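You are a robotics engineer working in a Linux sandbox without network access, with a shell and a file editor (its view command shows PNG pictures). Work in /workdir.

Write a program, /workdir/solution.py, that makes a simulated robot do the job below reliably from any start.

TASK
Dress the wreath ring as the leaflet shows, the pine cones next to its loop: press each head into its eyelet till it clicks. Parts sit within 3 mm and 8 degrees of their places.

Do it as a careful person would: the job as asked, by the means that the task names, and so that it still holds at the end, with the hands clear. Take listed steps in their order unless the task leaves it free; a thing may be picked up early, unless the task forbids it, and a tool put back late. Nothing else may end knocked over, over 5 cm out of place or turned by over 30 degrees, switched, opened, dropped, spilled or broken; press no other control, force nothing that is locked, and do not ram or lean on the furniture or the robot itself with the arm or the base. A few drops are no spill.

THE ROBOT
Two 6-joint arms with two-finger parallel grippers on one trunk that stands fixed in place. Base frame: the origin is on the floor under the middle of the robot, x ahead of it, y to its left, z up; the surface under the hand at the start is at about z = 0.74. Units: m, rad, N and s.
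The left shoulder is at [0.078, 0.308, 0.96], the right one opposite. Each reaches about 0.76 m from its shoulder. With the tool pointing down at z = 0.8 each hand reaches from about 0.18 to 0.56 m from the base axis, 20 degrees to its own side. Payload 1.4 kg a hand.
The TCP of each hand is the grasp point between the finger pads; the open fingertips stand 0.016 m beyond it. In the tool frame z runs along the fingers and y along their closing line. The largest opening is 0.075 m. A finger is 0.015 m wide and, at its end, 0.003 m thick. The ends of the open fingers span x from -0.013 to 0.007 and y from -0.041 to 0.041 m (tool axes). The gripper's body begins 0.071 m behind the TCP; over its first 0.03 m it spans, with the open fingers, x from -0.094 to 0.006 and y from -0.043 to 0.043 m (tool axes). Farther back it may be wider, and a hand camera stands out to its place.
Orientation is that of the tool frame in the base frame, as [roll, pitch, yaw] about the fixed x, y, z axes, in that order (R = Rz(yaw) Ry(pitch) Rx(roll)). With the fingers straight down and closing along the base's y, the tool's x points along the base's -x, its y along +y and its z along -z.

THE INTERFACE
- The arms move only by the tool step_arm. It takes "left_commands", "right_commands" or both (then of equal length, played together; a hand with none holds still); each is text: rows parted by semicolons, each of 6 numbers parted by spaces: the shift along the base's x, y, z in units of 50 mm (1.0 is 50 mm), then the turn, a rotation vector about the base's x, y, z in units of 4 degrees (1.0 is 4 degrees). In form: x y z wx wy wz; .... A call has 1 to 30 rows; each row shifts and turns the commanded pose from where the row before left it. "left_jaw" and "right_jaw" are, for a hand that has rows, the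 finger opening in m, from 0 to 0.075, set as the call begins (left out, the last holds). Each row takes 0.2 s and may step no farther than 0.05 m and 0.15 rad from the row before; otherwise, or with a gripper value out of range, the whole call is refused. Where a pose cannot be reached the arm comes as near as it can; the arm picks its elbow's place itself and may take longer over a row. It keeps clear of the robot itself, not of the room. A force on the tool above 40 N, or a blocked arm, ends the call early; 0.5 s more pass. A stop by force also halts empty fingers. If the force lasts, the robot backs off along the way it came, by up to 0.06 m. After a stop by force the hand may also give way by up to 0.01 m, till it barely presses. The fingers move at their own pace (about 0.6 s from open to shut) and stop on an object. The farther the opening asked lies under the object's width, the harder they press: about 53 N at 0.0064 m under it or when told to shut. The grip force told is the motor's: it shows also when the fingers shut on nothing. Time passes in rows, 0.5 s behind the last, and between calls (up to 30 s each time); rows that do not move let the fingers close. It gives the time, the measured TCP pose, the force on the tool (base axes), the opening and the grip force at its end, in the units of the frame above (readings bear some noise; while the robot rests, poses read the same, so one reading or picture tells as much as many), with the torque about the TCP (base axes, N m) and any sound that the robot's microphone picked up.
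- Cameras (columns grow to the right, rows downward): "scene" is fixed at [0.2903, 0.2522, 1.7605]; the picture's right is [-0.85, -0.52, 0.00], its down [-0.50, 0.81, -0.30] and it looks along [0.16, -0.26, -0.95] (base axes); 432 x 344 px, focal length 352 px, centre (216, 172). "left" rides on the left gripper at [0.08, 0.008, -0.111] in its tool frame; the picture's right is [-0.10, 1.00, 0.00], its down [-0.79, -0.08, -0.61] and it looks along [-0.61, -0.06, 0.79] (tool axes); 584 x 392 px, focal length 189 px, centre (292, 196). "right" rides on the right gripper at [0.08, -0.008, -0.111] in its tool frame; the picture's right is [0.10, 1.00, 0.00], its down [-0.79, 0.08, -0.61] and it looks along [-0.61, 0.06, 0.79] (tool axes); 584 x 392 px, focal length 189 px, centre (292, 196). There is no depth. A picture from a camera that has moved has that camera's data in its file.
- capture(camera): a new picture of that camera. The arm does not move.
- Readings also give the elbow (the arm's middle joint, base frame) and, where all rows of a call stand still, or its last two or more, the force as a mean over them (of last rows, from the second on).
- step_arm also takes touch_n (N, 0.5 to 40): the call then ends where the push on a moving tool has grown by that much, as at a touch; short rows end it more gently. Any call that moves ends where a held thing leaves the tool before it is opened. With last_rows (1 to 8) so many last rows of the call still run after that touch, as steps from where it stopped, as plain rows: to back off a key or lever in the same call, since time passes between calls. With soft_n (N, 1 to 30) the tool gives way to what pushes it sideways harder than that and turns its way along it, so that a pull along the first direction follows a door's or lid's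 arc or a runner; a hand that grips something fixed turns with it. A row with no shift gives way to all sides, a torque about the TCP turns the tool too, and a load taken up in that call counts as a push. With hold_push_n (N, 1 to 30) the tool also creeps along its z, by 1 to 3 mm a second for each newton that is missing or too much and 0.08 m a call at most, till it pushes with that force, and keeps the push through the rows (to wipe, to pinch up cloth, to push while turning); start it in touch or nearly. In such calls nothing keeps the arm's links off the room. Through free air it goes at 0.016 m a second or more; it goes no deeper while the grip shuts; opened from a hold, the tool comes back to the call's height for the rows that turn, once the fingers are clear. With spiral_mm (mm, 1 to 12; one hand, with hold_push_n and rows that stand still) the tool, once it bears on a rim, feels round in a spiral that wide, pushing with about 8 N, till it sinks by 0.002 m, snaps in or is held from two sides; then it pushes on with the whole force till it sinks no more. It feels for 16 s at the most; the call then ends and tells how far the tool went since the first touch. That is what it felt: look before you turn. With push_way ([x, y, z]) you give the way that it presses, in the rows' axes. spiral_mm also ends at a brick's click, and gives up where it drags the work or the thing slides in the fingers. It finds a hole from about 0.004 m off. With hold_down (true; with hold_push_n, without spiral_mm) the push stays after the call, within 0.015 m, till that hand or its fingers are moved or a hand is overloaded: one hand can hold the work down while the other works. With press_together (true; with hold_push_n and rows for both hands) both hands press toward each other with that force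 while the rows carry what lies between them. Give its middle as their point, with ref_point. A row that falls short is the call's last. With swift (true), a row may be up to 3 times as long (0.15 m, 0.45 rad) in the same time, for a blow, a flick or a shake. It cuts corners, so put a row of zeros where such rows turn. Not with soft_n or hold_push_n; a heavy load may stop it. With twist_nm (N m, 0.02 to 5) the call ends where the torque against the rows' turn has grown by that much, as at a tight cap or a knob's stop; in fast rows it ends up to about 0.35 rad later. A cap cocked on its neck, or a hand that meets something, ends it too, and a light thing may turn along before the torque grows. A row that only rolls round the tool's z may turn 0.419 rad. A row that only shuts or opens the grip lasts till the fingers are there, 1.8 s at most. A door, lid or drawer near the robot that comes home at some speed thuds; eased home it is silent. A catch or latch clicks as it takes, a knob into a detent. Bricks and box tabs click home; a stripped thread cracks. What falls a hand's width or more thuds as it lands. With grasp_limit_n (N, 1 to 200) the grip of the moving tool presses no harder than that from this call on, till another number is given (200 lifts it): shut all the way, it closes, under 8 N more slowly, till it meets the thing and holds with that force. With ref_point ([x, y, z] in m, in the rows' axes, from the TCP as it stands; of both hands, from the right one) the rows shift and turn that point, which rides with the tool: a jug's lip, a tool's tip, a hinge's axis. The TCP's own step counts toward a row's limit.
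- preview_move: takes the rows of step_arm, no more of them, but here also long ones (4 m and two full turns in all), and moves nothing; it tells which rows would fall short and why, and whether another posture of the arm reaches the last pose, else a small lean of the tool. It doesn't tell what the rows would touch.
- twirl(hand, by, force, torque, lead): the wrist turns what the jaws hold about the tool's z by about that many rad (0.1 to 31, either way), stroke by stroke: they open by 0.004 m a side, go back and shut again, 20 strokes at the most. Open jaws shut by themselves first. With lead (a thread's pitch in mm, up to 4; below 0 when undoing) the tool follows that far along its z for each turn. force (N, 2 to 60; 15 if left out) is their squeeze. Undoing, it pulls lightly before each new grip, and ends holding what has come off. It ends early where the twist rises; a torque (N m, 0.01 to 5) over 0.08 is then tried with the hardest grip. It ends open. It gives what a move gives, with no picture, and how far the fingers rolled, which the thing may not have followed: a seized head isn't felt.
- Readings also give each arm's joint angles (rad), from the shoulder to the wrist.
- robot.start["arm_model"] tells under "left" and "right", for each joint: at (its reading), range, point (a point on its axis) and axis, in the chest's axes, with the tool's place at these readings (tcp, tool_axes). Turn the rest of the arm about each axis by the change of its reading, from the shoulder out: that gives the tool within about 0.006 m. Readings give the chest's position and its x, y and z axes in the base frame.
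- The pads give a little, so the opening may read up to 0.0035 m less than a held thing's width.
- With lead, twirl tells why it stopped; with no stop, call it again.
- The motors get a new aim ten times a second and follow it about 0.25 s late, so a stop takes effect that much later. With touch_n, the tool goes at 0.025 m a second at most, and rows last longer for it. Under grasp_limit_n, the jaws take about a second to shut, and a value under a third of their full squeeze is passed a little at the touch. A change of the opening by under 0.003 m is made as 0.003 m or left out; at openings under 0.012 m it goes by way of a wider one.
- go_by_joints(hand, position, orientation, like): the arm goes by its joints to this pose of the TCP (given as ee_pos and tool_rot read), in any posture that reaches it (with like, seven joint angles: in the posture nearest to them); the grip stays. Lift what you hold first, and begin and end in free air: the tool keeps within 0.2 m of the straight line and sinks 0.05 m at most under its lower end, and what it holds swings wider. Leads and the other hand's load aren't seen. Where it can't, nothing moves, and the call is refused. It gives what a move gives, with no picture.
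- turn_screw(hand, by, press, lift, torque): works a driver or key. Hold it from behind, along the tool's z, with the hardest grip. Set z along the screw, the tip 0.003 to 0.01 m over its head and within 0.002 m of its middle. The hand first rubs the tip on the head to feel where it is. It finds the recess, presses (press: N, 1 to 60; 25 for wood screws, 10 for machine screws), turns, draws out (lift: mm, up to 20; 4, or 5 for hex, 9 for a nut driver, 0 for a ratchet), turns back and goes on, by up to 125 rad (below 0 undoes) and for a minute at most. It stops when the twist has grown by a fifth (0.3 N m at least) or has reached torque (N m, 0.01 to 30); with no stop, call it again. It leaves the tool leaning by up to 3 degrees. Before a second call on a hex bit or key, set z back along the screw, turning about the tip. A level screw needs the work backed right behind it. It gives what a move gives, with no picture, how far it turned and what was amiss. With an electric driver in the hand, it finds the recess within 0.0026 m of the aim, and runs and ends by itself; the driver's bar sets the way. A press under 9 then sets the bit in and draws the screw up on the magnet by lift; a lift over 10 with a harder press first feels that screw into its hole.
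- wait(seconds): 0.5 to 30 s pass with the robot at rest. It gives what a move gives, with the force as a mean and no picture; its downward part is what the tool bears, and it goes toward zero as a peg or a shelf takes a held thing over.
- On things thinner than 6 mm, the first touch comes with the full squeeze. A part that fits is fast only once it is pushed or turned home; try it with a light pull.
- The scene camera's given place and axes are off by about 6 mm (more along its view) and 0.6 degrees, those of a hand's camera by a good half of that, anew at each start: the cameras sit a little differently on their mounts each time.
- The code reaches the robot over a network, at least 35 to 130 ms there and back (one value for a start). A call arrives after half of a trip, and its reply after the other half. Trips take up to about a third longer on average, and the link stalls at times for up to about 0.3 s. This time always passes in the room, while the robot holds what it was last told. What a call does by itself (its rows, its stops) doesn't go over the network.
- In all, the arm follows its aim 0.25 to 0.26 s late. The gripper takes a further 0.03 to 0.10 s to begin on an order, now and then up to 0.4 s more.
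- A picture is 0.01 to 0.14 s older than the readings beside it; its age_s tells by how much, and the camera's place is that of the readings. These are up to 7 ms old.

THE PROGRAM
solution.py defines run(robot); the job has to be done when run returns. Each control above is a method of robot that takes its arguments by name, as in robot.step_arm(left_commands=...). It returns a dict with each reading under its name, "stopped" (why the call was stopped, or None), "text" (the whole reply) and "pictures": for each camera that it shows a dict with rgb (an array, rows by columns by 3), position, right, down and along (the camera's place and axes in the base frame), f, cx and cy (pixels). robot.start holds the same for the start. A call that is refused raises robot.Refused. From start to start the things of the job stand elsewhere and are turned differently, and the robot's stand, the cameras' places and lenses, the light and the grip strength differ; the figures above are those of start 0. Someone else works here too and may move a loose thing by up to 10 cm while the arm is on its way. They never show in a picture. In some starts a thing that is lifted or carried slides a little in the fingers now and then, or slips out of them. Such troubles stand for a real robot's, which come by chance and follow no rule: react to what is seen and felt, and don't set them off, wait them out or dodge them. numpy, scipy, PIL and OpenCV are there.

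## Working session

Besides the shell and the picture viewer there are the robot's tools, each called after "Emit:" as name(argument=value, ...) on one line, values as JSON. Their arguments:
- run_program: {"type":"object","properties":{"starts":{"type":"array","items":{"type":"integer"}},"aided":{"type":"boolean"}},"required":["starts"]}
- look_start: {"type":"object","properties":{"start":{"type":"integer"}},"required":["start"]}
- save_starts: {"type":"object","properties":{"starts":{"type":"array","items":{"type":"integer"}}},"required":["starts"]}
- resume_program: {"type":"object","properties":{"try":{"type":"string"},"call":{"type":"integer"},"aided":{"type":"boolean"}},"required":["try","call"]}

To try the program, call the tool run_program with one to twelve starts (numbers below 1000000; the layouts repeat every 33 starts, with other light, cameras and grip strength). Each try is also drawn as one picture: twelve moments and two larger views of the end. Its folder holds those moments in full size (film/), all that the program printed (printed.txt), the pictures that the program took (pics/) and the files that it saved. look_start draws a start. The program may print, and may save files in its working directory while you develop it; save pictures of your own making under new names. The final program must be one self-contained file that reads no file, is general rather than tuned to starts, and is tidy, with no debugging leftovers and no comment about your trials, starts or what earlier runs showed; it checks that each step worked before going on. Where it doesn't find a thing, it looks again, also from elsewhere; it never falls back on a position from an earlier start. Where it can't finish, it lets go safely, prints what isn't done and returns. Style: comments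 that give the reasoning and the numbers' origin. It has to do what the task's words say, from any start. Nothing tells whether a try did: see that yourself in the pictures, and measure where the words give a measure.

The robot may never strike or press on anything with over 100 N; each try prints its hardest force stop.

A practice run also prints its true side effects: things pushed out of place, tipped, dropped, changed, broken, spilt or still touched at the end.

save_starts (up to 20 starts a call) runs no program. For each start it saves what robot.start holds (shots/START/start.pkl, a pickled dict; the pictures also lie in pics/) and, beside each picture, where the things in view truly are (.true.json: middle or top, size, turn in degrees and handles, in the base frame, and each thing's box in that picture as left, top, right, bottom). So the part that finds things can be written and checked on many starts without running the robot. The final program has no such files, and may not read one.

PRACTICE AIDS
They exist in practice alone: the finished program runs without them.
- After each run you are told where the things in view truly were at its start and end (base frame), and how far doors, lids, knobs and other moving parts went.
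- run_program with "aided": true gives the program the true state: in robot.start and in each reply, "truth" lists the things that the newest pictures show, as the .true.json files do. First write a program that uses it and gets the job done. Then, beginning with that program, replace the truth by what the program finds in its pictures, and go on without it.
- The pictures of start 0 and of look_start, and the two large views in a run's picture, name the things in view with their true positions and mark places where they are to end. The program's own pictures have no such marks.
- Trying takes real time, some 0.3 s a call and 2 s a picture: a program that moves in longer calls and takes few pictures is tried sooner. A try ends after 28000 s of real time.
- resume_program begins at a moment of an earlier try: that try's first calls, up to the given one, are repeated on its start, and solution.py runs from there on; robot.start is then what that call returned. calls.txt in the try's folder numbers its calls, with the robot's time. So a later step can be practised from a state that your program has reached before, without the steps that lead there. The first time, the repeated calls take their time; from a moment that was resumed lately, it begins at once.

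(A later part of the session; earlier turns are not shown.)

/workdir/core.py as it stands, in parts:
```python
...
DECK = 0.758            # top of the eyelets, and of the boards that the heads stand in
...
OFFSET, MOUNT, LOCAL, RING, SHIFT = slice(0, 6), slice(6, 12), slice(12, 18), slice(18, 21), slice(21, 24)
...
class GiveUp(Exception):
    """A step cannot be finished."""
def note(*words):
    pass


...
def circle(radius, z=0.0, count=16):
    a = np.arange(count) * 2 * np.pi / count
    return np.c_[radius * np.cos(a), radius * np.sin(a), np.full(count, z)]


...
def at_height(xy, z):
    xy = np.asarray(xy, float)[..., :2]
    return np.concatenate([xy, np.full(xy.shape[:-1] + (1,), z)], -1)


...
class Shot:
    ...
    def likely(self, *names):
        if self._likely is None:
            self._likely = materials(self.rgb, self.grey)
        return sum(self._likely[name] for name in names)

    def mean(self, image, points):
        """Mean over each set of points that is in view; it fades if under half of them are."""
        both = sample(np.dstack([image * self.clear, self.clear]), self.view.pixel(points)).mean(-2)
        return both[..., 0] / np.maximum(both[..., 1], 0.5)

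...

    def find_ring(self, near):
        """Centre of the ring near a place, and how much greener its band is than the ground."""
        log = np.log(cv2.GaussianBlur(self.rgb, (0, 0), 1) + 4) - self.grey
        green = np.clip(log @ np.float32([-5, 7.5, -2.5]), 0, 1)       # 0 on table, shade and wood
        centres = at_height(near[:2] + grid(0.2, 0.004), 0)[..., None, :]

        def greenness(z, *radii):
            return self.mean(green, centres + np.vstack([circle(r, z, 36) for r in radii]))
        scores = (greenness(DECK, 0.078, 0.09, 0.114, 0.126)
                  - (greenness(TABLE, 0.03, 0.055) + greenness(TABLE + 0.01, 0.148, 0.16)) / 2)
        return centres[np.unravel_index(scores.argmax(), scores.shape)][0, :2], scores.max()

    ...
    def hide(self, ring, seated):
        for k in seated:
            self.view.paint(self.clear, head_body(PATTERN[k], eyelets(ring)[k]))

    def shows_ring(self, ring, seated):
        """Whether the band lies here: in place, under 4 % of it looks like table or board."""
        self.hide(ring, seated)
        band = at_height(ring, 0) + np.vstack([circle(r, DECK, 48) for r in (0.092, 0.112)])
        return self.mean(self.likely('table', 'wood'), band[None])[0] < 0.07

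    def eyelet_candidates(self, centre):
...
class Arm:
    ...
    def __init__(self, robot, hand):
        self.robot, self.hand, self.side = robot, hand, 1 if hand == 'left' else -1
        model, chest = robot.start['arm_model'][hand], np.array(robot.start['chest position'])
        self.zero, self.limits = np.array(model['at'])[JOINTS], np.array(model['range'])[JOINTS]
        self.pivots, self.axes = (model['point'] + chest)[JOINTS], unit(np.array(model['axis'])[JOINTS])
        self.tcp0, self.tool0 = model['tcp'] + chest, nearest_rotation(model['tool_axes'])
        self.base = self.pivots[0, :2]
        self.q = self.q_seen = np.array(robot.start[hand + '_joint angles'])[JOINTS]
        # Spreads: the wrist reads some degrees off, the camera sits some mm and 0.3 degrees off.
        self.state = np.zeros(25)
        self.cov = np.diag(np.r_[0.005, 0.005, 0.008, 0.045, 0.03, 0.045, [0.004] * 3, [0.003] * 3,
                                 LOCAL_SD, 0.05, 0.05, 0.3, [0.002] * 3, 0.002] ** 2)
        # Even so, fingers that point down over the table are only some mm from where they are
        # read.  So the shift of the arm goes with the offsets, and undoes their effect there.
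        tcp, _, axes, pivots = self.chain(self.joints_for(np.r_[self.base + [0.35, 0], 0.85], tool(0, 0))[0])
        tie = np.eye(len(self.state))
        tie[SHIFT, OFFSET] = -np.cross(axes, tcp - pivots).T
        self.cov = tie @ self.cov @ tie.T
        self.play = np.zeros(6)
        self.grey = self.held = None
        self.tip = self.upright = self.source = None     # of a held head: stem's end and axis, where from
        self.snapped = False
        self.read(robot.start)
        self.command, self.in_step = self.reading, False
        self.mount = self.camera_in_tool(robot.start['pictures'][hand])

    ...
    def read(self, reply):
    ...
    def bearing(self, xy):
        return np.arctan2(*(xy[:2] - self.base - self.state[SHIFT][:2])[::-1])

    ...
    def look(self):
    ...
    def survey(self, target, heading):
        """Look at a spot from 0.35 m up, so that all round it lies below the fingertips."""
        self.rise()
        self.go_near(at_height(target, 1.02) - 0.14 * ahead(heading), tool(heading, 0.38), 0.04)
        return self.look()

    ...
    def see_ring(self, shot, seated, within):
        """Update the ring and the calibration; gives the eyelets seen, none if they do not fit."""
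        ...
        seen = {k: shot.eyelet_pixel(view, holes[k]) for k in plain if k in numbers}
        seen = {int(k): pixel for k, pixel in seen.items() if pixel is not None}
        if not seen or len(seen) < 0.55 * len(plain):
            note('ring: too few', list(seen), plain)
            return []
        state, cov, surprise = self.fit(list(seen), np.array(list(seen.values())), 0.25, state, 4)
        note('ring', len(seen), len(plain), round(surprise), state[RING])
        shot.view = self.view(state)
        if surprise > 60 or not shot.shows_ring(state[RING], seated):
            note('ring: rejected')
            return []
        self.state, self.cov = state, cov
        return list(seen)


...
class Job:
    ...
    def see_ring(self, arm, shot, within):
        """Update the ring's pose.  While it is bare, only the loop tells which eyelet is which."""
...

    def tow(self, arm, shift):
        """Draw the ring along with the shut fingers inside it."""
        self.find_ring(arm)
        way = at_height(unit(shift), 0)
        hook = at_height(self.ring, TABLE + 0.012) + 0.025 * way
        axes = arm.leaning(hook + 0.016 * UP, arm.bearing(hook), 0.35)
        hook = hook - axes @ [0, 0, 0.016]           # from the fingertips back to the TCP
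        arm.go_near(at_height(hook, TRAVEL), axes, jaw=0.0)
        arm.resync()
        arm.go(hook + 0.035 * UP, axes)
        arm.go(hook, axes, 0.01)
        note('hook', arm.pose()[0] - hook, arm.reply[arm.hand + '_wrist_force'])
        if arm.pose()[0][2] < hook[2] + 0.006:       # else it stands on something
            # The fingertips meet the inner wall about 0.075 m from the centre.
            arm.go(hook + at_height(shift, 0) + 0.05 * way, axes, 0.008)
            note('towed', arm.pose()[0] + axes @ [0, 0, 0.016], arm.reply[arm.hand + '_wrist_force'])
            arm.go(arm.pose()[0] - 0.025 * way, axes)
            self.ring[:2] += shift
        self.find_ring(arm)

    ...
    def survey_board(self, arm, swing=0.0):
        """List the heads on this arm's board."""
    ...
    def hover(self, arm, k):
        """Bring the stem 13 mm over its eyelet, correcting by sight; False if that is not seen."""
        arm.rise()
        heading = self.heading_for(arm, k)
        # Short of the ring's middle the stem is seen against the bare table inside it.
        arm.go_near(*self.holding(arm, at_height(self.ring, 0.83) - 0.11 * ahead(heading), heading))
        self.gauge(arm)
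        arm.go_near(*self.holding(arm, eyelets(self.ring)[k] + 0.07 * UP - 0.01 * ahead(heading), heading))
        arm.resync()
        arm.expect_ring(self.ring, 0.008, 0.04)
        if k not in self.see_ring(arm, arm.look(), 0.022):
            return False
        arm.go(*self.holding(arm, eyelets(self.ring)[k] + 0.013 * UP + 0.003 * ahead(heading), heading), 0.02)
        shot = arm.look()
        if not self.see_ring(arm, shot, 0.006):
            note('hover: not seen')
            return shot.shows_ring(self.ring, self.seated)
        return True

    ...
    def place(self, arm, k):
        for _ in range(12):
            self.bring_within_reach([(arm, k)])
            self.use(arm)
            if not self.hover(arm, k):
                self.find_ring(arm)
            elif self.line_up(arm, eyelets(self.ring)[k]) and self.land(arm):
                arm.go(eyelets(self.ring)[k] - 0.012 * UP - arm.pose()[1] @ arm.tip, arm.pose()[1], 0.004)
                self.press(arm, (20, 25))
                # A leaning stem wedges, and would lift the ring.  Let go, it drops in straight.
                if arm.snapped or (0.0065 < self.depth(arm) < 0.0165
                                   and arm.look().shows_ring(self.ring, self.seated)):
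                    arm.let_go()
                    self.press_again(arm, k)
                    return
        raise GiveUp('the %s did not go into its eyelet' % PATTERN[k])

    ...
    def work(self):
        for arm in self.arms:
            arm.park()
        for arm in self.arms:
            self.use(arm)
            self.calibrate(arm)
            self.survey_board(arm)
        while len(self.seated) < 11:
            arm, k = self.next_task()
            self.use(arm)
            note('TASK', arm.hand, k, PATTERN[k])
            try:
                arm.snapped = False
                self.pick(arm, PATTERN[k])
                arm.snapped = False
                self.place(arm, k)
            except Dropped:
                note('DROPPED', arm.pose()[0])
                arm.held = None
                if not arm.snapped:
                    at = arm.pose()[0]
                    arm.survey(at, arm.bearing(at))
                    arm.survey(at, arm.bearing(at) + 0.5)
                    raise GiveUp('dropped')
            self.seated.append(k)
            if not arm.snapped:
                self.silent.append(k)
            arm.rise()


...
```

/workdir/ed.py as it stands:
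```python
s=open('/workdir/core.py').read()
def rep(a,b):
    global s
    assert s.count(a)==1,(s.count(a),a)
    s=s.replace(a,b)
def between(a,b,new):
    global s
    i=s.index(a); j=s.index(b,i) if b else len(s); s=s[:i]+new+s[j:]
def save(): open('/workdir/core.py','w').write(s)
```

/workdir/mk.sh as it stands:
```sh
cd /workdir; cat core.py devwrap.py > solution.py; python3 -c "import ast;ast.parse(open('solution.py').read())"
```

```bash
cd /workdir && grep -v "want\|hole\|votes" runs/035_start60/notes.txt | sed -n 1,200p | cut -c1-130
```

```text
  6.9 #0 find_ring [ 0.612 -0.04 ] 0.6751
  6.9 #0 turn [ 0.612  -0.04   -0.0349]
  6.9 #0 ring 8 10 13 [ 0.5782  0.0019 -0.0112]
  9.3 #1 ring 10 11 10 [0.5794 0.0102 0.0226]
 11.5 #2 ring 11 11 9 [0.5734 0.008  0.0094]
 14.3 #3 ring 11 11 13 [0.5707 0.0084 0.0135]
 16.6 #4 ring 7 7 7 [0.5701 0.0086 0.0152]
 18.3 #5 ring 8 9 5 [0.5699 0.0087 0.0141]
 21.8 #6 head list [0.576  0.246  0.0524] 2.3 ['cone', 'succulent', 'succulent', 'succulent', 'berries']
 27.8 #7 find_ring [0.5779 0.0367] 0.8788
 27.8 #7 turn [ 0.5779  0.0367 -0.0383]
 27.8 #7 ring 9 11 5 [ 0.5697  0.0109 -0.0247]
 30.1 #8 ring 11 11 5 [ 0.573   0.0084 -0.0224]
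 32.3 #9 ring 11 11 8 [0.5708 0.0117 0.0015]
 35.0 #10 ring 11 11 10 [0.5702 0.0121 0.0009]
 37.2 #11 ring 7 7 2 [ 0.5699  0.0117 -0.0026]
 38.8 #12 ring 9 9 3 [ 0.5698  0.0117 -0.0007]
 42.6 #13 head list [ 0.496  -0.254   0.1571] 2.7 ['berries', 'rose', 'succulent', 'rose', 'cone']
 45.8 #13 tow [ 0.5698  0.0117 -0.0007] [-0.065 -0.02 ]
 48.0 #14 find_ring [0.5698 0.0077] 0.875
 48.0 #14 turn [0.5698 0.0077 0.0167]
 48.0 #14 ring 11 11 1 [0.5685 0.0102 0.0137]
 55.1 #14 hook [-0.0008  0.0003 -0.0027] [0.7, -0.3, 0.2]
 58.9 #14 towed [ 0.4514 -0.0347  0.76  ] [3.8, -1.2, -0.5]
 64.1 #15 find_ring [ 0.5115 -0.0058] 0.9
 64.1 #15 turn [ 0.5115 -0.0058 -0.0037]
 64.1 #15 ring 11 11 0 [ 0.5106 -0.0051 -0.0104]
 64.1 #15 TASK left 0 cone
 67.9 #16 high [0.498 0.198] 0.4623
 70.4 #16 settle [-2.4  0.3 -2.2]
 71.1 #17 at [-2.4  1.5  0. ] 0.5248 [-1.5  1.1 -0.7]
 72.5 #17 feel -2.8 -8.0
 72.5 #17 felt -2.8 1.7
 74.0 #17 settle [ 1.4 -0.4 -2. ]
 74.8 #17 settle [-2.7  0.7 -1.9]
 75.6 #17 settle [-2.   0.8 -2.3]
 77.9 #17 grip 0.0403 [ 1.2 -0.9 -0.7]
 82.4 #18 stem cone [292.7 157. ] 0.8 [1.8 1.  0. ] 0.0403
 85.2 #19 ring 6 6 0 [ 0.514  -0.0065 -0.0075]
 86.8 #20 ring 5 5 1 [ 0.5142 -0.0069 -0.0075]
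 89.5 #20 aim 3 [-0.2305  0.0334] 12.6
 90.7 #20 land 6.0
 94.2 #20 HEARD ['heard: snap']
 94.2 #20 press 20 True 13.1
102.4 #20 TASK right 10 cone
105.7 #21 high [ 0.565 -0.201] 0.6887
108.0 #22 at [0.5 2.9 0. ] 0.677 [-2.5  0.7 -1.4]
109.3 #22 feel -2.1 -8.0
109.3 #22 felt -2.1 1.3
110.9 #22 settle [0.8 0.7 1.9]
111.7 #22 settle [1.7 1.3 2.6]
112.5 #22 settle [1.7 0.8 2.3]
114.8 #22 grip 0.04 [ 2.8 -0.7  0.9]
119.3 #23 stem cone [295.5 150.4] 0.81 [-2.8  0.8  0. ] 0.04
122.5 #24 ring 5 5 1 [ 0.5132 -0.0027 -0.0245]
124.1 #25 ring 3 3 2 [ 0.5128 -0.0025 -0.0249]
131.4 #25 aim 8 [0.5703 0.6784] 8.6
132.6 #25 land -0.7568
133.7 #25 land -0.3026
138.3 #27 stem cone [295.5 150.5] 0.79 [ 2.1  0.3 -0. ] 0.04
141.2 #28 ring 5 5 0 [ 0.5128 -0.0026 -0.0244]
142.7 #29 ring 4 4 1 [ 0.5128 -0.0027 -0.025 ]
150.8 #29 aim 8 [2.  0.6] 7.2
152.0 #29 land -0.4573
153.1 #29 land 0.1219
158.5 #31 stem cone [295.6 150.3] 0.8 [-1.6 -0.   0. ] 0.0398
161.8 #32 ring 5 5 0 [ 0.5132 -0.0027 -0.0241]
163.5 #33 ring 4 4 1 [ 0.5129 -0.0028 -0.0246]
164.7 #33 aim 1 [ 0.1934 -0.4417] 10.3
165.9 #33 land 6.9
169.4 #33 HEARD ['heard: snap']
169.4 #33 press 20 True 12.9
173.6 #33 TASK right 9 succulent
176.9 #34 high [ 0.498 -0.291] 0.7747
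179.2 #34 settle [-3.   0.2 -2.5]
179.9 #35 at [ 5. -0.  0.] 0.4802 [-0.7105  0.2895 -0.6909]
181.3 #35 feel -2.6 -9.4
181.3 #35 felt -1.2 1.8
184.3 #35 grip 0.0466 [-2.4 -0.4 -1. ]
189.4 #36 stem succulent [294.6 158.8] 0.76 [-0.9  0.7  0. ] 0.0466
192.1 #37 ring 5 5 0 [ 0.5129 -0.0038 -0.0211]
193.8 #38 ring 2 2 3 [ 0.5125 -0.0035 -0.0203]
201.1 #38 aim 8 [0.8059 0.2518] 13.1
202.2 #38 land -1.3
203.4 #38 land -0.6118
207.5 #40 stem succulent [294.6 158.6] 0.76 [ 1.6 -0.1 -0. ] 0.0466
210.2 #41 ring 5 5 1 [ 0.5127 -0.003  -0.0209]
211.9 #42 ring 2 2 2 [ 0.5126 -0.0029 -0.0218]
217.2 #42 aim 6 [0.5281 0.0875] 10.4
218.3 #42 land 6.0
221.8 #42 press 20 False 11.5
224.8 #42 HEARD ['heard: snap']
224.8 #42 press 25 True 11.4
231.7 #42 TASK left 1 succulent
234.4 #43 high [0.495 0.275] 0.7892
236.7 #43 settle [-1.8  0.  -2.3]
237.6 #44 at [ 8.  -0.5  0. ] 0.6743 [0.2277 0.0286 0.4029]
238.9 #44 feel -2.1 -9.6
238.9 #44 felt -0.5063 1.7
240.6 #44 settle [-2.2  0.  -3.2]
242.9 #44 grip 0.0473 [-1.   0.1 -0.2]
247.8 #45 stem succulent [292.3 159.2] 0.81 [ 1.9 -0.6 -0. ] 0.0473
250.6 #46 ring 4 4 1 [ 0.5131 -0.0058  0.0006]
252.2 #47 ring 3 3 2 [ 0.5129 -0.006   0.0022]
258.0 #47 aim 7 [-0.1401  0.3396] 12.0
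259.2 #47 land 3.3
260.3 #47 land 10.9
263.6 #47 press 20 False 11.9
266.6 #47 press 25 False 12.0
268.3 #48 REGRIP
269.1 #48 settle [-3.  -0.1 -1. ]
274.4 #48 press 22 False 13.5
277.3 #48 HEARD ['heard: snap']
277.3 #48 press 26 True 14.6
281.2 #48 TASK left 4 succulent
284.3 #49 high [0.575 0.28 ] 0.7869
286.6 #50 at [ 3.  -0.9  0. ] 0.681 [-0.6  1.3 -1.3]
287.9 #50 feel -2.1 -9.6
287.9 #50 felt -0.4807 1.7
291.2 #50 grip 0.0471 [-0.4282 -0.6726 -0.1903]
296.3 #51 stem succulent [291.4 156.4] 0.8 [-1.2 -1.   0. ] 0.0471
298.0 #52 ring 6 7 0 [ 0.5108 -0.0065  0.0059]
299.5 #53 ring 4 5 2 [ 0.5104 -0.0069  0.0058]
304.7 #53 aim 6 [-0.3193  0.2427] 15.0
305.9 #53 land 6.4
309.5 #53 press 20 False 10.5
312.4 #53 HEARD ['heard: snap']
312.4 #53 press 25 True 11.9
316.1 #53 TASK left 6 succulent
319.4 #54 high [0.659 0.209] 0.6228
321.7 #55 at [7.3 5.2 0. ] 0.3291 [-1.6 -0.5 -0.7]
323.1 #55 feel -1.3 -9.6
323.1 #55 felt 0.2334 1.5
326.1 #55 grip 0.0466 [-1.3  0.4 -2.4]
331.2 #56 stem succulent [291.6 158.1] 0.79 [-2.4 -1.1  0. ] 0.0466
333.7 #57 ring 5 5 4 [ 0.5114 -0.0059  0.0053]
335.4 #58 ring 2 2 2 [ 0.5111 -0.0063  0.0049]
336.6 #58 aim 1 [-0.1285 -0.5019] 11.1
337.7 #58 land 0.3453
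338.9 #58 land 0.7925
343.1 #60 stem succulent [291.7 158.2] 0.76 [-0.5474  0.0083 -0.0013] 0.0466
345.7 #61 ring 5 5 2 [ 0.5114 -0.0059  0.0029]
347.4 #62 ring 1 1 1 [ 0.5113 -0.0061  0.0029]
350.0 #62 aim 3 [ 0.1285 -0.2915] 9.4
351.1 #62 land -1.1
352.3 #62 land -0.4611
356.3 #64 stem succulent [291.5 158.2] 0.78 [ 2.1 -0.6 -0. ] 0.0466
358.8 #65 ring 5 5 2 [ 0.5116 -0.0062  0.0024]
360.5 #66 ring 1 1 1 [ 0.5113 -0.0064  0.0022]
365.5 #66 aim 6 [0.4553 0.2158] 10.6
366.9 #66 land 5.8
370.4 #66 press 20 False 11.1
373.4 #66 press 25 False 11.0
375.0 #67 REGRIP
375.8 #67 settle [-0.5  2.9 -2.8]
376.6 #67 settle [-1.   2.1 -3.2]
377.3 #67 settle [-0.9  2.1 -3.1]
382.6 #67 press 22 False 14.0
385.6 #67 press 26 False 14.2
387.1 #67 REGRIP
392.8 #67 HEARD ['heard: snap']
392.8 #67 press 26 True 15.8
400.1 #67 TASK right 2 rose
402.6 #68 high [ 0.411 -0.227] 0.6264
404.9 #68 settle [-1.7 -0.  -2.1]
405.6 #69 at [6.3 0.8 0. ] 0.4272 [0.8 1.8 0.8]
407.0 #69 feel -1.6 -9.7
407.0 #69 felt 0.0711 1.6
408.5 #69 settle [-1.4  0.7 -3.6]
410.9 #69 grip 0.0462 [ 0.1413 -0.5089 -0.4168]
415.2 #70 stem rose [296.  155.6] 0.77 [-1.   1.9  0. ] 0.0462
418.4 #71 ring 2 2 3 [ 0.5122 -0.0013 -0.0098]
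419.9 #72 ring 2 2 2 [ 0.5122 -0.0011 -0.0066]
421.4 #72 aim 1 [-0.1648  0.3872] 13.7
422.7 #72 land 5.8
426.2 #72 HEARD ['heard: snap']
426.2 #72 press 20 True 11.8
431.7 #72 TASK right 5 rose
435.3 #73 high [ 0.489 -0.214] 0.5926
437.6 #73 settle [-2.6  0.2 -2.6]
438.3 #74 at [-9.4 -1.3  0. ] 0.4936 [-0.7  0.4 -1.1]
439.7 #74 feel -1.8 -9.7
439.7 #74 felt -0.0622 1.7
441.5 #74 settle [-1.6  0.5 -2.1]
443.9 #74 grip 0.0469 [-1.5  0.4  0.2]
448.8 #75 stem rose [295.5 155.9] 0.85 [-2.7 -3.   0. ] 0.0469
451.2 #76 ring 2 2 0 [ 0.5115 -0.0022 -0.0151]
452.8 #77 ring 2 2 2 [ 0.5115 -0.0016 -0.017 ]
454.8 #77 aim 2 [ 0.2294 -0.1706] 13.4
456.0 #77 land -1.5
457.1 #77 land -1.1
461.1 #79 stem rose [295.4 155.9] 0.84 [ 2.   2.8 -0. ] 0.0469
463.6 #80 ring 2 2 0 [ 0.5115 -0.0023 -0.0167]
465.1 #81 ring 2 2 3 [ 0.5113 -0.0014 -0.0176]
467.0 #81 aim 2 [ 0.2988 -0.302 ] 12.3
468.2 #81 land 5.6
471.8 #81 press 20 False 11.8
474.8 #81 press 25 False 11.8
476.5 #82 REGRIP
481.8 #82 press 22 False 14.4
```

```bash
cd /workdir && cat > t.py <<'E'
from ed import *
rep('''    def find_ring(self, near):
        """Centre of the ring near a place, and how much greener its band is than the ground."""
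        log = np.log(cv2.GaussianBlur(self.rgb, (0, 0), 1) + 4) - self.grey
        green = np.clip(log @ np.float32([-5, 7.5, -2.5]), 0, 1)       # 0 on table, shade and wood
''','''    def green(self):
        """0 on table, shade and wood; on the ring's band from 0.1 in warm sun to 1 in shade."""
        log = np.log(cv2.GaussianBlur(self.rgb, (0, 0), 1) + 4) - self.grey
        return np.clip(log @ np.float32([-5, 7.5, -2.5]), 0, 1)

    def find_ring(self, near):
        """Centre of the ring near a place, and how much greener its band is than the ground."""
        green = self.green()
''')
rep('''    def shows_ring(self, ring, seated):
        """Whether the band lies here: in place, under 4 % of it looks like table or board."""
        self.hide(ring, seated)
        band = at_height(ring, 0) + np.vstack([circle(r, DECK, 48) for r in (0.092, 0.112)])
        return self.mean(self.likely('table', 'wood'), band[None])[0] < 0.07
''','''    def bare(self, ring, seated):
        """The share of the band that is not green: under 0.04 in place, 0.3 if it is 5 cm off."""
        self.hide(ring, seated)
        band = at_height(ring, 0) + np.vstack([circle(r, DECK, 48) for r in (0.092, 0.112)])
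        return self.mean(np.float32(self.green() < 0.08), band[None])[0]
''')
rep('''        self.snapped = False
        self.read(robot.start)''','''        self.snapped = False
        self.most_bare = 0.06
        self.read(robot.start)''')
rep('''        if surprise > 60 or not shot.shows_ring(state[RING], seated):
            note('ring: rejected')''','''        # Two or three eyelets would also fit a ring that has been shifted by their spacing.
        if surprise > 60 or (len(seen) < 5 and shot.bare(state[RING], seated) > self.most_bare):
            note('ring: rejected', shot.bare(state[RING], seated))''')
rep("return shot.shows_ring(self.ring, self.seated)","return shot.bare(self.ring, self.seated) < arm.most_bare")
rep('''            if not self.hover(arm, k):
                self.find_ring(arm)
''','''            if not self.hover(arm, k):
                before = self.ring
                self.find_ring(arm)
                if np.linalg.norm(self.ring[:2] - before[:2]) < 0.008:
                    arm.most_bare += 0.04       # it has not moved: the light makes it look pale
''')
rep("and arm.look().shows_ring(self.ring, self.seated)):","and arm.look().bare(self.ring, self.seated) < arm.most_bare + 0.03):")
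rep('''    def tow(self, arm, shift):''','''    def find_loop(self, arm):
        """Make sure of the loop before the first head goes in."""
        for swing in (0.0, -0.6, 0.5, -1.0, 0.9, -0.3, 0.2):
            # In one good view the loop gets 0.2 to 1 votes; leaves get under 0.07.
            if self.votes[0] > 3 * self.votes[1:].max() + 0.1:
                return
            note('! loop unsure', self.votes)
            self.see_ring(arm, arm.survey(self.ring, arm.bearing(self.ring) + swing * arm.side), 0.02)
        if self.votes[0] < 2 * self.votes[1:].max() + 0.02:
            raise GiveUp('the loop was not found')

    def tow(self, arm, shift):''')
rep('''            self.survey_board(arm)
        while len''','''            self.survey_board(arm)
        self.find_loop(self.active)
        while len''')
save()
E
python3 t.py && sh mk.sh && grep -n shows_ring core.py
```

```text
(no output)
```

Emit:
run_program(starts=[62,63,64,65,66,67,68,69])

```text
start 62: the program ran to its end; ended at 544 s after 482 calls; force stops 0; side effects: none; picture: runs/036_start62/film.png
truly, at the start (base frame, m): wreath ring middle [0.546, 0.031, 0.753], turned -92.0 degrees; cream rose middle [0.479, 0.229, 0.766], turned 23.0 degrees; teal succulent middle [0.397, 0.302, 0.765], turned -88.0 degrees; red berry cluster middle [0.478, -0.262, 0.766], turned 130.0 degrees; cream rose middle [0.526, -0.203, 0.766], turned 93.0 degrees; teal succulent middle [0.539, -0.312, 0.765], turned -156.0 degrees; pine cone middle [0.401, 0.226, 0.77], turned -51.0 degrees; pine cone middle [0.647, -0.302, 0.77], turned -119.0 degrees; teal succulent middle [0.557, 0.232, 0.765], turned 97.0 degrees; cream rose middle [0.587, -0.253, 0.766], turned 167.0 degrees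; red berry cluster middle [0.553, 0.308, 0.766], turned 60.0 degrees; teal succulent middle [0.475, 0.305, 0.765], turned -14.0 degrees; drilled board middle [0.477, 0.267, 0.749], turned -88.0 degrees; drilled board middle [0.563, -0.282, 0.749], turned -129.0 degrees; square post middle [0.514, -0.482, 0.751], turned -90.0 degrees; square post middle [0.514, -0.54, 0.751], turned -90.0 degrees
truly, at the end (base frame, m): wreath ring middle [0.508, 0.018, 0.753], turned -90.0 degrees; cream rose middle [0.508, 0.119, 0.767], turned 11.0 degrees; teal succulent middle [0.56, 0.096, 0.765], turned -110.0 degrees; red berry cluster middle [0.452, -0.075, 0.766], turned 118.0 degrees; cream rose middle [0.392, 0.018, 0.767], turned 151.0 degrees; teal succulent middle [0.561, -0.058, 0.765], turned -129.0 degrees; pine cone middle [0.591, 0.048, 0.77], turned -64.0 degrees; pine cone middle [0.592, -0.01, 0.77], turned -84.0 degrees; teal succulent middle [0.408, -0.037, 0.765], turned 60.0 degrees; cream rose middle [0.509, -0.082, 0.767], turned -171.0 degrees; red berry cluster middle [0.451, 0.111, 0.766], turned 67.0 degrees; teal succulent middle [0.407, 0.073, 0.765], turned -48.0 degrees; drilled board middle [0.476, 0.267, 0.749], turned -88.0 degrees; small leaf ring middle [0.488, 0.487, 0.751], turned -44.0 degrees; drilled board middle [0.562, -0.282, 0.749], turned -129.0 degrees; square post middle [0.514, -0.482, 0.751], turned -90.0 degrees
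All eleven heads have snapped in.

start 63: the program ran to its end; ended at 498 s after 430 calls; force stops 0; side effects: none; picture: runs/036_start63/film.png
truly, at the start (base frame, m): wreath ring middle [0.567, -0.011, 0.753], turned -90.0 degrees; cream rose middle [0.478, 0.212, 0.766], turned 30.0 degrees; teal succulent middle [0.39, 0.276, 0.765], turned -81.0 degrees; red berry cluster middle [0.479, -0.313, 0.766], turned 159.0 degrees; cream rose middle [0.492, -0.238, 0.766], turned 122.0 degrees; teal succulent middle [0.556, -0.326, 0.765], turned -127.0 degrees; pine cone middle [0.401, 0.2, 0.77], turned -44.0 degrees; pine cone middle [0.646, -0.264, 0.77], turned -90.0 degrees; teal succulent middle [0.555, 0.224, 0.765], turned 104.0 degrees; cream rose middle [0.569, -0.251, 0.766], turned -164.0 degrees; red berry cluster middle [0.544, 0.299, 0.766], turned 67.0 degrees; teal succulent middle [0.467, 0.287, 0.765], turned -7.0 degrees; drilled board middle [0.472, 0.25, 0.749], turned -81.0 degrees; drilled board middle [0.562, -0.288, 0.749], turned -100.0 degrees; square post middle [0.514, -0.482, 0.751], turned -90.0 degrees; square post middle [0.514, -0.54, 0.751], turned -90.0 degrees
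truly, at the end (base frame, m): wreath ring middle [0.502, 0.006, 0.753], turned -93.0 degrees; cream rose middle [0.508, 0.108, 0.767], turned 18.0 degrees; teal succulent middle [0.559, 0.081, 0.765], turned -100.0 degrees; red berry cluster middle [0.44, -0.082, 0.766], turned 152.0 degrees; cream rose middle [0.386, 0.014, 0.767], turned -177.0 degrees; teal succulent middle [0.55, -0.073, 0.765], turned -99.0 degrees; pine cone middle [0.587, 0.031, 0.77], turned -67.0 degrees; pine cone middle [0.584, -0.026, 0.77], turned -67.0 degrees; teal succulent middle [0.399, -0.042, 0.765], turned 67.0 degrees; cream rose middle [0.496, -0.094, 0.767], turned -141.0 degrees; red berry cluster middle [0.451, 0.103, 0.766], turned 72.0 degrees; teal succulent middle [0.405, 0.068, 0.765], turned -41.0 degrees; drilled board middle [0.471, 0.25, 0.749], turned -81.0 degrees; small leaf ring middle [0.488, 0.487, 0.751], turned -44.0 degrees; drilled board middle [0.561, -0.288, 0.749], turned -100.0 degrees; square post middle [0.514, -0.482, 0.751], turned -90.0 degrees
All eleven heads have snapped in.

start 64: the program ran to its end; ended at 600 s after 548 calls; force stops 0; side effects: none; picture: runs/036_start64/film.png
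truly, at the start (base frame, m): wreath ring middle [0.526, 0.017, 0.753], turned -86.0 degrees; cream rose middle [0.568, 0.236, 0.766], turned 16.0 degrees; teal succulent middle [0.497, 0.319, 0.765], turned -95.0 degrees; red berry cluster middle [0.384, -0.307, 0.766], turned 165.0 degrees; cream rose middle [0.389, -0.231, 0.766], turned 128.0 degrees; teal succulent middle [0.461, -0.312, 0.765], turned -121.0 degrees; pine cone middle [0.49, 0.244, 0.77], turned -58.0 degrees; pine cone middle [0.545, -0.242, 0.77], turned -84.0 degrees; teal succulent middle [0.645, 0.229, 0.765], turned 90.0 degrees; cream rose middle [0.467, -0.236, 0.766], turned -158.0 degrees; red berry cluster middle [0.652, 0.304, 0.766], turned 53.0 degrees; teal succulent middle [0.575, 0.312, 0.765], turned -21.0 degrees; drilled board middle [0.464, -0.274, 0.749], turned -94.0 degrees; small leaf ring middle [0.488, 0.487, 0.751], turned -44.0 degrees; medium petal ring middle [0.49, 0.624, 0.754], turned 25.0 degrees; square post middle [0.514, -0.482, 0.751], turned -90.0 degrees
truly, at the end (base frame, m): wreath ring middle [0.502, 0.0, 0.753], turned -87.0 degrees; cream rose middle [0.497, 0.102, 0.767], turned -2.0 degrees; teal succulent middle [0.551, 0.08, 0.765], turned -125.0 degrees; red berry cluster middle [0.449, -0.094, 0.766], turned 160.0 degrees; cream rose middle [0.385, -0.004, 0.767], turned -170.0 degrees; teal succulent middle [0.557, -0.074, 0.765], turned -94.0 degrees; pine cone middle [0.584, 0.034, 0.77], turned -84.0 degrees; pine cone middle [0.586, -0.024, 0.77], turned -63.0 degrees; teal succulent middle [0.404, -0.058, 0.765], turned 52.0 degrees; cream rose middle [0.506, -0.1, 0.767], turned -141.0 degrees; red berry cluster middle [0.441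, 0.091, 0.766], turned 62.0 degrees; teal succulent middle [0.399, 0.052, 0.765], turned -57.0 degrees; drilled board middle [0.464, -0.275, 0.749], turned -94.0 degrees; small leaf ring middle [0.488, 0.487, 0.751], turned -44.0 degrees; square post middle [0.514, -0.482, 0.751], turned -90.0 degrees; drilled board middle [0.569, 0.273, 0.749], turned -95.0 degrees
All eleven heads have snapped in.

start 65: the program ran to its end; ended at 452 s after 394 calls; force stops 0; side effects: none; picture: runs/036_start65/film.png
truly, at the start (base frame, m): wreath ring middle [0.565, -0.014, 0.753], turned -89.0 degrees; cream rose middle [0.551, 0.212, 0.766], turned 22.0 degrees; teal succulent middle [0.472, 0.288, 0.765], turned -89.0 degrees; red berry cluster middle [0.459, -0.286, 0.766], turned 158.0 degrees; cream rose middle [0.474, -0.212, 0.766], turned 121.0 degrees; teal succulent middle [0.536, -0.302, 0.765], turned -128.0 degrees; pine cone middle [0.473, 0.212, 0.77], turned -52.0 degrees; pine cone middle [0.627, -0.242, 0.77], turned -91.0 degrees; teal succulent middle [0.629, 0.213, 0.765], turned 96.0 degrees; cream rose middle [0.551, -0.227, 0.766], turned -165.0 degrees; red berry cluster middle [0.628, 0.289, 0.766], turned 59.0 degrees; teal succulent middle [0.55, 0.288, 0.765], turned -15.0 degrees; small leaf ring middle [0.488, 0.487, 0.751], turned -44.0 degrees; drilled board middle [0.543, -0.264, 0.749], turned -101.0 degrees; medium petal ring middle [0.49, 0.624, 0.754], turned 25.0 degrees; drilled board middle [0.551, 0.25, 0.749], turned -89.0 degrees
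truly, at the end (base frame, m): wreath ring middle [0.521, 0.009, 0.753], turned -90.0 degrees; cream rose middle [0.521, 0.11, 0.767], turned 10.0 degrees; teal succulent middle [0.573, 0.086, 0.765], turned -109.0 degrees; red berry cluster middle [0.464, -0.083, 0.766], turned 149.0 degrees; cream rose middle [0.404, 0.01, 0.767], turned -180.0 degrees; teal succulent middle [0.573, -0.068, 0.765], turned -105.0 degrees; pine cone middle [0.604, 0.038, 0.77], turned -77.0 degrees; pine cone middle [0.604, -0.019, 0.77], turned -68.0 degrees; teal succulent middle [0.42, -0.046, 0.765], turned 61.0 degrees; cream rose middle [0.52, -0.092, 0.767], turned -148.0 degrees; red berry cluster middle [0.464, 0.102, 0.766], turned 68.0 degrees; teal succulent middle [0.42, 0.065, 0.765], turned -47.0 degrees; drilled board middle [0.542, -0.264, 0.749], turned -101.0 degrees; drilled board middle [0.549, 0.25, 0.749], turned -89.0 degrees; small leaf ring middle [0.488, 0.487, 0.751], turned -44.0 degrees; square post middle [0.514, -0.482, 0.751], turned -90.0 degrees
All eleven heads have snapped in.

start 66: the program ran to its end; ended at 508 s after 433 calls; force stops 0; side effects: none; picture: runs/036_start66/film.png
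truly, at the start (base frame, m): wreath ring middle [0.534, -0.035, 0.753], turned -90.0 degrees; cream rose middle [0.489, 0.241, 0.766], turned 37.0 degrees; teal succulent middle [0.393, 0.292, 0.765], turned -74.0 degrees; red berry cluster middle [0.459, -0.308, 0.766], turned 153.0 degrees; cream rose middle [0.48, -0.235, 0.766], turned 116.0 degrees; teal succulent middle [0.534, -0.329, 0.765], turned -133.0 degrees; pine cone middle [0.414, 0.219, 0.77], turned -37.0 degrees; pine cone middle [0.63, -0.277, 0.77], turned -96.0 degrees; teal succulent middle [0.564, 0.262, 0.765], turned 111.0 degrees; cream rose middle [0.555, -0.256, 0.766], turned -170.0 degrees; red berry cluster middle [0.543, 0.335, 0.766], turned 74.0 degrees; teal succulent middle [0.468, 0.314, 0.765], turned 0.0 degrees; drilled board middle [0.478, 0.277, 0.749], turned -74.0 degrees; square post middle [0.514, -0.482, 0.751], turned -90.0 degrees; square post middle [0.514, -0.54, 0.751], turned -90.0 degrees; peg rail middle [0.358, -0.75, 0.751], turned -90.0 degrees
truly, at the end (base frame, m): wreath ring middle [0.507, -0.024, 0.753], turned -92.0 degrees; cream rose middle [0.51, 0.078, 0.767], turned 18.0 degrees; teal succulent middle [0.561, 0.052, 0.765], turned -102.0 degrees; red berry cluster middle [0.446, -0.114, 0.766], turned 146.0 degrees; cream rose middle [0.39, -0.019, 0.767], turned 177.0 degrees; teal succulent middle [0.556, -0.102, 0.765], turned -109.0 degrees; pine cone middle [0.591, 0.002, 0.77], turned -62.0 degrees; pine cone middle [0.589, -0.055, 0.77], turned -75.0 degrees; teal succulent middle [0.404, -0.075, 0.765], turned 66.0 degrees; cream rose middle [0.503, -0.124, 0.767], turned -154.0 degrees; red berry cluster middle [0.453, 0.071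, 0.766], turned 76.0 degrees; teal succulent middle [0.408, 0.035, 0.765], turned -41.0 degrees; drilled board middle [0.477, 0.277, 0.749], turned -74.0 degrees; drilled board middle [0.544, -0.292, 0.749], turned -106.0 degrees; small leaf ring middle [0.488, 0.487, 0.751], turned -44.0 degrees; square post middle [0.514, -0.482, 0.751], turned -90.0 degrees
All eleven heads have snapped in.

start 67: the program ran to its end; ended at 552 s after 466 calls; force stops 0; side effects: none; picture: runs/036_start67/film.png
truly, at the start (base frame, m): wreath ring middle [0.537, -0.007, 0.753], turned -92.0 degrees; cream rose middle [0.545, 0.262, 0.766], turned 21.0 degrees; teal succulent middle [0.467, 0.337, 0.765], turned -90.0 degrees; red berry cluster middle [0.38, -0.281, 0.766], turned 147.0 degrees; cream rose middle [0.409, -0.211, 0.766], turned 110.0 degrees; teal succulent middle [0.453, -0.311, 0.765], turned -139.0 degrees; pine cone middle [0.467, 0.261, 0.77], turned -53.0 degrees; pine cone middle [0.554, -0.27, 0.77], turned -102.0 degrees; teal succulent middle [0.623, 0.262, 0.765], turned 95.0 degrees; cream rose middle [0.481, -0.241, 0.766], turned -176.0 degrees; red berry cluster middle [0.623, 0.338, 0.766], turned 58.0 degrees; teal succulent middle [0.545, 0.338, 0.765], turned -16.0 degrees; drilled board middle [0.467, -0.276, 0.749], turned -112.0 degrees; drilled board middle [0.545, 0.3, 0.749], turned -90.0 degrees; square post middle [0.514, -0.482, 0.751], turned -90.0 degrees; square post middle [0.514, -0.54, 0.751], turned -90.0 degrees
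truly, at the end (base frame, m): wreath ring middle [0.486, 0.058, 0.753], turned -91.0 degrees; cream rose middle [0.488, 0.16, 0.767], turned 7.0 degrees; teal succulent middle [0.54, 0.135, 0.765], turned -115.0 degrees; red berry cluster middle [0.426, -0.032, 0.766], turned 134.0 degrees; cream rose middle [0.369, 0.062, 0.766], turned 168.0 degrees; teal succulent middle [0.536, -0.019, 0.765], turned -106.0 degrees; pine cone middle [0.569, 0.086, 0.77], turned -85.0 degrees; pine cone middle [0.568, 0.028, 0.77], turned -72.0 degrees; teal succulent middle [0.384, 0.006, 0.765], turned 56.0 degrees; cream rose middle [0.483, -0.042, 0.767], turned -152.0 degrees; red berry cluster middle [0.431, 0.153, 0.766], turned 60.0 degrees; teal succulent middle [0.386, 0.117, 0.765], turned -48.0 degrees; drilled board middle [0.467, -0.276, 0.749], turned -112.0 degrees; drilled board middle [0.544, 0.299, 0.749], turned -90.0 degrees; small leaf ring middle [0.488, 0.487, 0.751], turned -44.0 degrees; square post middle [0.514, -0.482, 0.751], turned -90.0 degrees
All eleven heads have snapped in.

start 68: the program ran to its end; ended at 515 s after 441 calls; force stops 0; side effects: none; picture: runs/036_start68/film.png
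truly, at the start (base frame, m): wreath ring middle [0.567, 0.012, 0.753], turned -87.0 degrees; cream rose middle [0.601, 0.249, 0.766], turned 42.0 degrees; teal succulent middle [0.501, 0.293, 0.765], turned -69.0 degrees; red berry cluster middle [0.4, -0.277, 0.766], turned 173.0 degrees; cream rose middle [0.395, -0.201, 0.766], turned 136.0 degrees; teal succulent middle [0.478, -0.272, 0.765], turned -113.0 degrees; pine cone middle [0.528, 0.221, 0.77], turned -32.0 degrees; pine cone middle [0.551, -0.191, 0.77], turned -76.0 degrees; teal succulent middle [0.674, 0.276, 0.765], turned 116.0 degrees; cream rose middle [0.473, -0.196, 0.766], turned -150.0 degrees; red berry cluster middle [0.647, 0.347, 0.766], turned 79.0 degrees; teal succulent middle [0.574, 0.32, 0.765], turned 5.0 degrees; drilled board middle [0.476, -0.234, 0.749], turned -86.0 degrees; small leaf ring middle [0.488, 0.487, 0.751], turned -44.0 degrees; medium petal ring middle [0.49, 0.624, 0.754], turned 25.0 degrees; drilled board middle [0.587, 0.284, 0.749], turned -69.0 degrees
truly, at the end (base frame, m): wreath ring middle [0.504, 0.004, 0.753], turned -87.0 degrees; cream rose middle [0.499, 0.106, 0.767], turned 21.0 degrees; teal succulent middle [0.553, 0.085, 0.765], turned -93.0 degrees; red berry cluster middle [0.451, -0.09, 0.766], turned 162.0 degrees; cream rose middle [0.388, 0.0, 0.767], turned -165.0 degrees; teal succulent middle [0.56, -0.069, 0.765], turned -92.0 degrees; pine cone middle [0.586, 0.038, 0.77], turned -54.0 degrees; pine cone middle [0.588, -0.02, 0.77], turned -61.0 degrees; teal succulent middle [0.406, -0.054, 0.765], turned 69.0 degrees; cream rose middle [0.508, -0.096, 0.767], turned -140.0 degrees; red berry cluster middle [0.443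, 0.095, 0.766], turned 85.0 degrees; teal succulent middle [0.401, 0.056, 0.765], turned -33.0 degrees; drilled board middle [0.475, -0.234, 0.749], turned -86.0 degrees; small leaf ring middle [0.488, 0.487, 0.751], turned -44.0 degrees; square post middle [0.514, -0.482, 0.751], turned -90.0 degrees; drilled board middle [0.586, 0.284, 0.749], turned -70.0 degrees
All eleven heads have snapped in.

start 69: the program ran to its end; ended at 482 s after 433 calls; force stops 0; side effects: none; picture: runs/036_start69/film.png
truly, at the start (base frame, m): wreath ring middle [0.544, 0.011, 0.753], turned -86.0 degrees; cream rose middle [0.564, 0.221, 0.766], turned 17.0 degrees; teal succulent middle [0.491, 0.302, 0.765], turned -94.0 degrees; red berry cluster middle [0.465, -0.278, 0.766], turned 134.0 degrees; cream rose middle [0.508, -0.216, 0.766], turned 97.0 degrees; teal succulent middle [0.529, -0.323, 0.765], turned -152.0 degrees; pine cone middle [0.486, 0.226, 0.77], turned -57.0 degrees; pine cone middle [0.636, -0.305, 0.77], turned -115.0 degrees; teal succulent middle [0.642, 0.216, 0.765], turned 91.0 degrees; cream rose middle [0.572, -0.26, 0.766], turned 171.0 degrees; red berry cluster middle [0.647, 0.291, 0.766], turned 54.0 degrees; teal succulent middle [0.569, 0.296, 0.765], turned -20.0 degrees; small leaf ring middle [0.488, 0.487, 0.751], turned -44.0 degrees; medium petal ring middle [0.49, 0.624, 0.754], turned 25.0 degrees; square post middle [0.514, -0.482, 0.751], turned -90.0 degrees; square post middle [0.514, -0.54, 0.751], turned -90.0 degrees
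truly, at the end (base frame, m): wreath ring middle [0.468, 0.016, 0.753], turned -84.0 degrees; cream rose middle [0.457, 0.117, 0.767], turned 2.0 degrees; teal succulent middle [0.512, 0.099, 0.765], turned -119.0 degrees; red berry cluster middle [0.419, -0.081, 0.766], turned 129.0 degrees; cream rose middle [0.351, 0.006, 0.767], turned 164.0 degrees; teal succulent middle [0.527, -0.055, 0.765], turned -121.0 degrees; pine cone middle [0.547, 0.054, 0.77], turned -75.0 degrees; pine cone middle [0.553, -0.004, 0.77], turned -82.0 degrees; teal succulent middle [0.373, -0.048, 0.765], turned 52.0 degrees; cream rose middle [0.477, -0.083, 0.767], turned -166.0 degrees; red berry cluster middle [0.401, 0.104, 0.766], turned 66.0 degrees; teal succulent middle [0.362, 0.062, 0.765], turned -57.0 degrees; drilled board middle [0.55, -0.292, 0.749], turned -125.0 degrees; small leaf ring middle [0.488, 0.487, 0.751], turned -44.0 degrees; square post middle [0.514, -0.482, 0.751], turned -90.0 degrees; drilled board middle [0.565, 0.257, 0.749], turned -93.0 degrees
All eleven heads have snapped in.
```

```bash
cd /workdir; python3 sum.py 036 900
```

```text
== 036_start62 536.8 lands 15 All eleven heads have snapped in.
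    l4#44 retry | l6#53 retry | l6#57 retry | l6#61 retry | l2#63 ! regrasp 0.0472 [-3.8 0.7 -1.3] | r5#68 ! regrasp 0.0466 [-3.8 -0.4 -0.7] | r5#72 REGRIP | r8#75 stem rose [289.8 148.9] 0.9 [-4.3 1.9 -0. ] 0.046
== 036_start63 490.0 lands 13 All eleven heads have snapped in.
    r10#17 ! regrasp 0.0403 [-3.1 1.1 -2.4] | l0#22 ! regrasp 0.0407 [-3.2 0.3 -0.6] | l6#38 stem succulent [288.5 153.1] 0.84 [-4.9 0. 0. ] 0.0472 | l6#44 retry | l2#68 retry
== 036_start64 592.7 lands 21 All eleven heads have snapped in.
    #7 ring: too few [5, 6, 7, 8, 9] [0, 1, 2, 3, 4, 5, 6, 7, 8, 9, 10] | r10#24 retry | l6#48 retry | l6#49 REGRIP | r9#58 retry | r9#62 retry | r5#65 resurvey | r5#74 retry | r8#83 retry | r8#87 retry | r8#91 retry | l2#100 retry | l3#106 REGRIP | r7#111 ring: too few [] [] | r7#111 hover: not seen | r7#115 retry
== 036_start65 445.1 lands 11 All eleven heads have snapped in.
    l6#38 stem succulent [287.1 150.1] 0.83 [-4.5 0.6 -0. ] 0.0466 | r7#67 ! regrasp 0.0468 [-4.8 -0.7 0.6]
== 036_start66 500.6 lands 13 All eleven heads have snapped in.
    l1#27 ! regrasp 0.0467 [-3.5 0.1 0.1] | l1#31 REGRIP | l6#38 ! regrasp 0.0475 [-3.8 -0.8 0.5] | l6#45 retry | r8#61 REGRIP | l2#70 retry
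== 036_start67 544.6 lands 15 All eleven heads have snapped in.
    #5 ring: no match | r10#24 retry | l0#27 stem cone [288.7 162.1] 0.65 [ 4.9 -1.3 0. ] 0.0396 | l0#33 retry | l0#37 retry | l4#51 retry | r5#63 ! regrasp 0.0466 [-3.9 1. -0.5] | r5#63 ! regrasp 0.047 [ 3.1 0.2 -0.2] | r8#73 REGRIP
== 036_start68 507.7 lands 12 All eleven heads have snapped in.
    l1#31 REGRIP | l4#37 REGRIP | l6#46 retry | l6#47 REGRIP | r5#54 ! regrasp 0.0473 [-3.2 -0.1 -0.1] | l2#64 ! regrasp 0.0461 [-3.4 -0.3 -1.2]
== 036_start69 474.6 lands 13 All eleven heads have snapped in.
    #5 ring: no match | r5#54 retry | r8#63 retry
```

```bash
cd /workdir && grep -v "want\|hole\|votes\|settle" runs/036_start64/notes.txt | awk '/TASK right 8/,/TASK left 2/' | cut -c1-130;  grep -v "want\|hole\|votes\|settle" runs/036_start62/notes.txt | awk '/TASK left 6/,/TASK left 2/' | cut -c1-130
```

```text
382.9 #74 TASK right 8 rose
386.2 #75 high [ 0.47  -0.235] 0.5844
389.3 #76 at [-5.2 -1.2  0. ] 0.4745 [-0.7  1.3 -1.1]
390.6 #76 feel -0.7804 -9.0
390.6 #76 felt 0.198 0.9
394.8 #76 grip 0.046 [-1.5  1.5  0.2]
399.6 #77 stem rose [291.3 156.7] 0.79 [-3.7  0.5  0. ] 0.046
402.1 #78 ring 4 4 1 [0.4908 0.0018 0.0435]
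403.6 #79 ring 2 2 1 [0.4908 0.0019 0.0445]
405.4 #79 aim 2 [-0.1536 -0.0199] 12.7
406.6 #79 land -0.6199
407.8 #79 land -0.1311
411.7 #81 stem rose [291.3 156.8] 0.75 [ 0.8    -0.0531 -0.0048] 0.046
414.2 #82 ring 4 4 1 [0.4903 0.0026 0.0452]
415.7 #83 ring 2 2 2 [0.4905 0.0022 0.0446]
417.8 #83 aim 2 [ 0.1901 -0.5195] 12.4
418.9 #83 land 0.7405
420.1 #83 land 1.2
424.1 #85 stem rose [291.2 156.7] 0.8 [-1.6  0.1  0. ] 0.046
426.5 #86 ring 4 4 1 [0.4907 0.0022 0.0444]
428.0 #87 ring 1 1 1 [0.4905 0.0022 0.0444]
429.1 #87 aim 1 [ 0.1599 -0.2499] 10.0
430.2 #87 land -0.8853
431.4 #87 land -0.6591
435.5 #89 stem rose [291.2 156.9] 0.78 [ 1.7 -0.5 -0. ] 0.046
438.0 #90 ring 4 4 1 [0.4908 0.0022 0.044 ]
439.5 #91 ring 2 2 2 [0.4907 0.0022 0.0445]
442.8 #91 aim 4 [-0.0501 -0.5177] 10.7
444.0 #91 land 7.6
447.5 #91 press 20 False 10.8
450.4 #91 HEARD ['heard: snap']
450.4 #91 press 25 True 12.3
456.9 #91 TASK left 2 rose
263.2 #44 TASK left 6 succulent
266.2 #45 high [0.555 0.23 ] 0.514
269.5 #46 at [8.8 2.3 0. ] 0.2572 [-2.1  0.8 -1.7]
270.9 #46 feel -0.4611 -8.9
270.9 #46 felt 0.4238 0.7871
274.2 #46 grip 0.0466 [-0.9 -0.5 -1. ]
279.0 #47 stem succulent [288.4 154.8] 0.9 [-1.6 -0.8 -0. ] 0.0466
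281.6 #48 ring 5 5 2 [ 0.4902  0.017  -0.0099]
283.4 #49 ring 2 2 1 [ 0.4901  0.0169 -0.0101]
286.2 #49 aim 3 [-0.5129  0.1158] 12.8
287.6 #49 land -0.5506
288.8 #49 land -0.0823
292.9 #51 stem succulent [288.5 154.8] 0.9 [-0.1  1.3 -0. ] 0.0466
295.5 #52 ring 5 5 1 [ 0.4901  0.0165 -0.0111]
297.2 #53 ring 2 2 0 [ 0.4902  0.0167 -0.0111]
304.0 #53 aim 8 [-0.0404 -0.0092] 12.6
305.2 #53 land 0.8554
306.4 #53 land 1.2
310.6 #55 stem succulent [288.4 154.8] 0.9 [ 0.2372  0.5069 -0.0015] 0.0466
313.2 #56 ring 5 5 1 [ 0.4904  0.017  -0.0099]
315.0 #57 ring 2 2 0 [ 0.4903  0.017  -0.0103]
322.5 #57 aim 8 [-0.4119 -0.7853] 12.3
323.7 #57 land -0.5742
325.0 #57 land -0.303
329.3 #59 stem succulent [288.4 154.7] 0.9 [ 0.7 -1.  -0. ] 0.0466
332.1 #60 ring 5 5 1 [ 0.4905  0.0173 -0.0106]
333.9 #61 ring 2 2 3 [ 0.4902  0.0169 -0.0113]
337.5 #61 aim 4 [-0.1346 -0.0933] 11.9
338.7 #61 land 5.9
342.3 #61 HEARD ['heard: snap']
342.3 #61 press 20 True 12.8
346.1 #61 TASK left 2 rose
```

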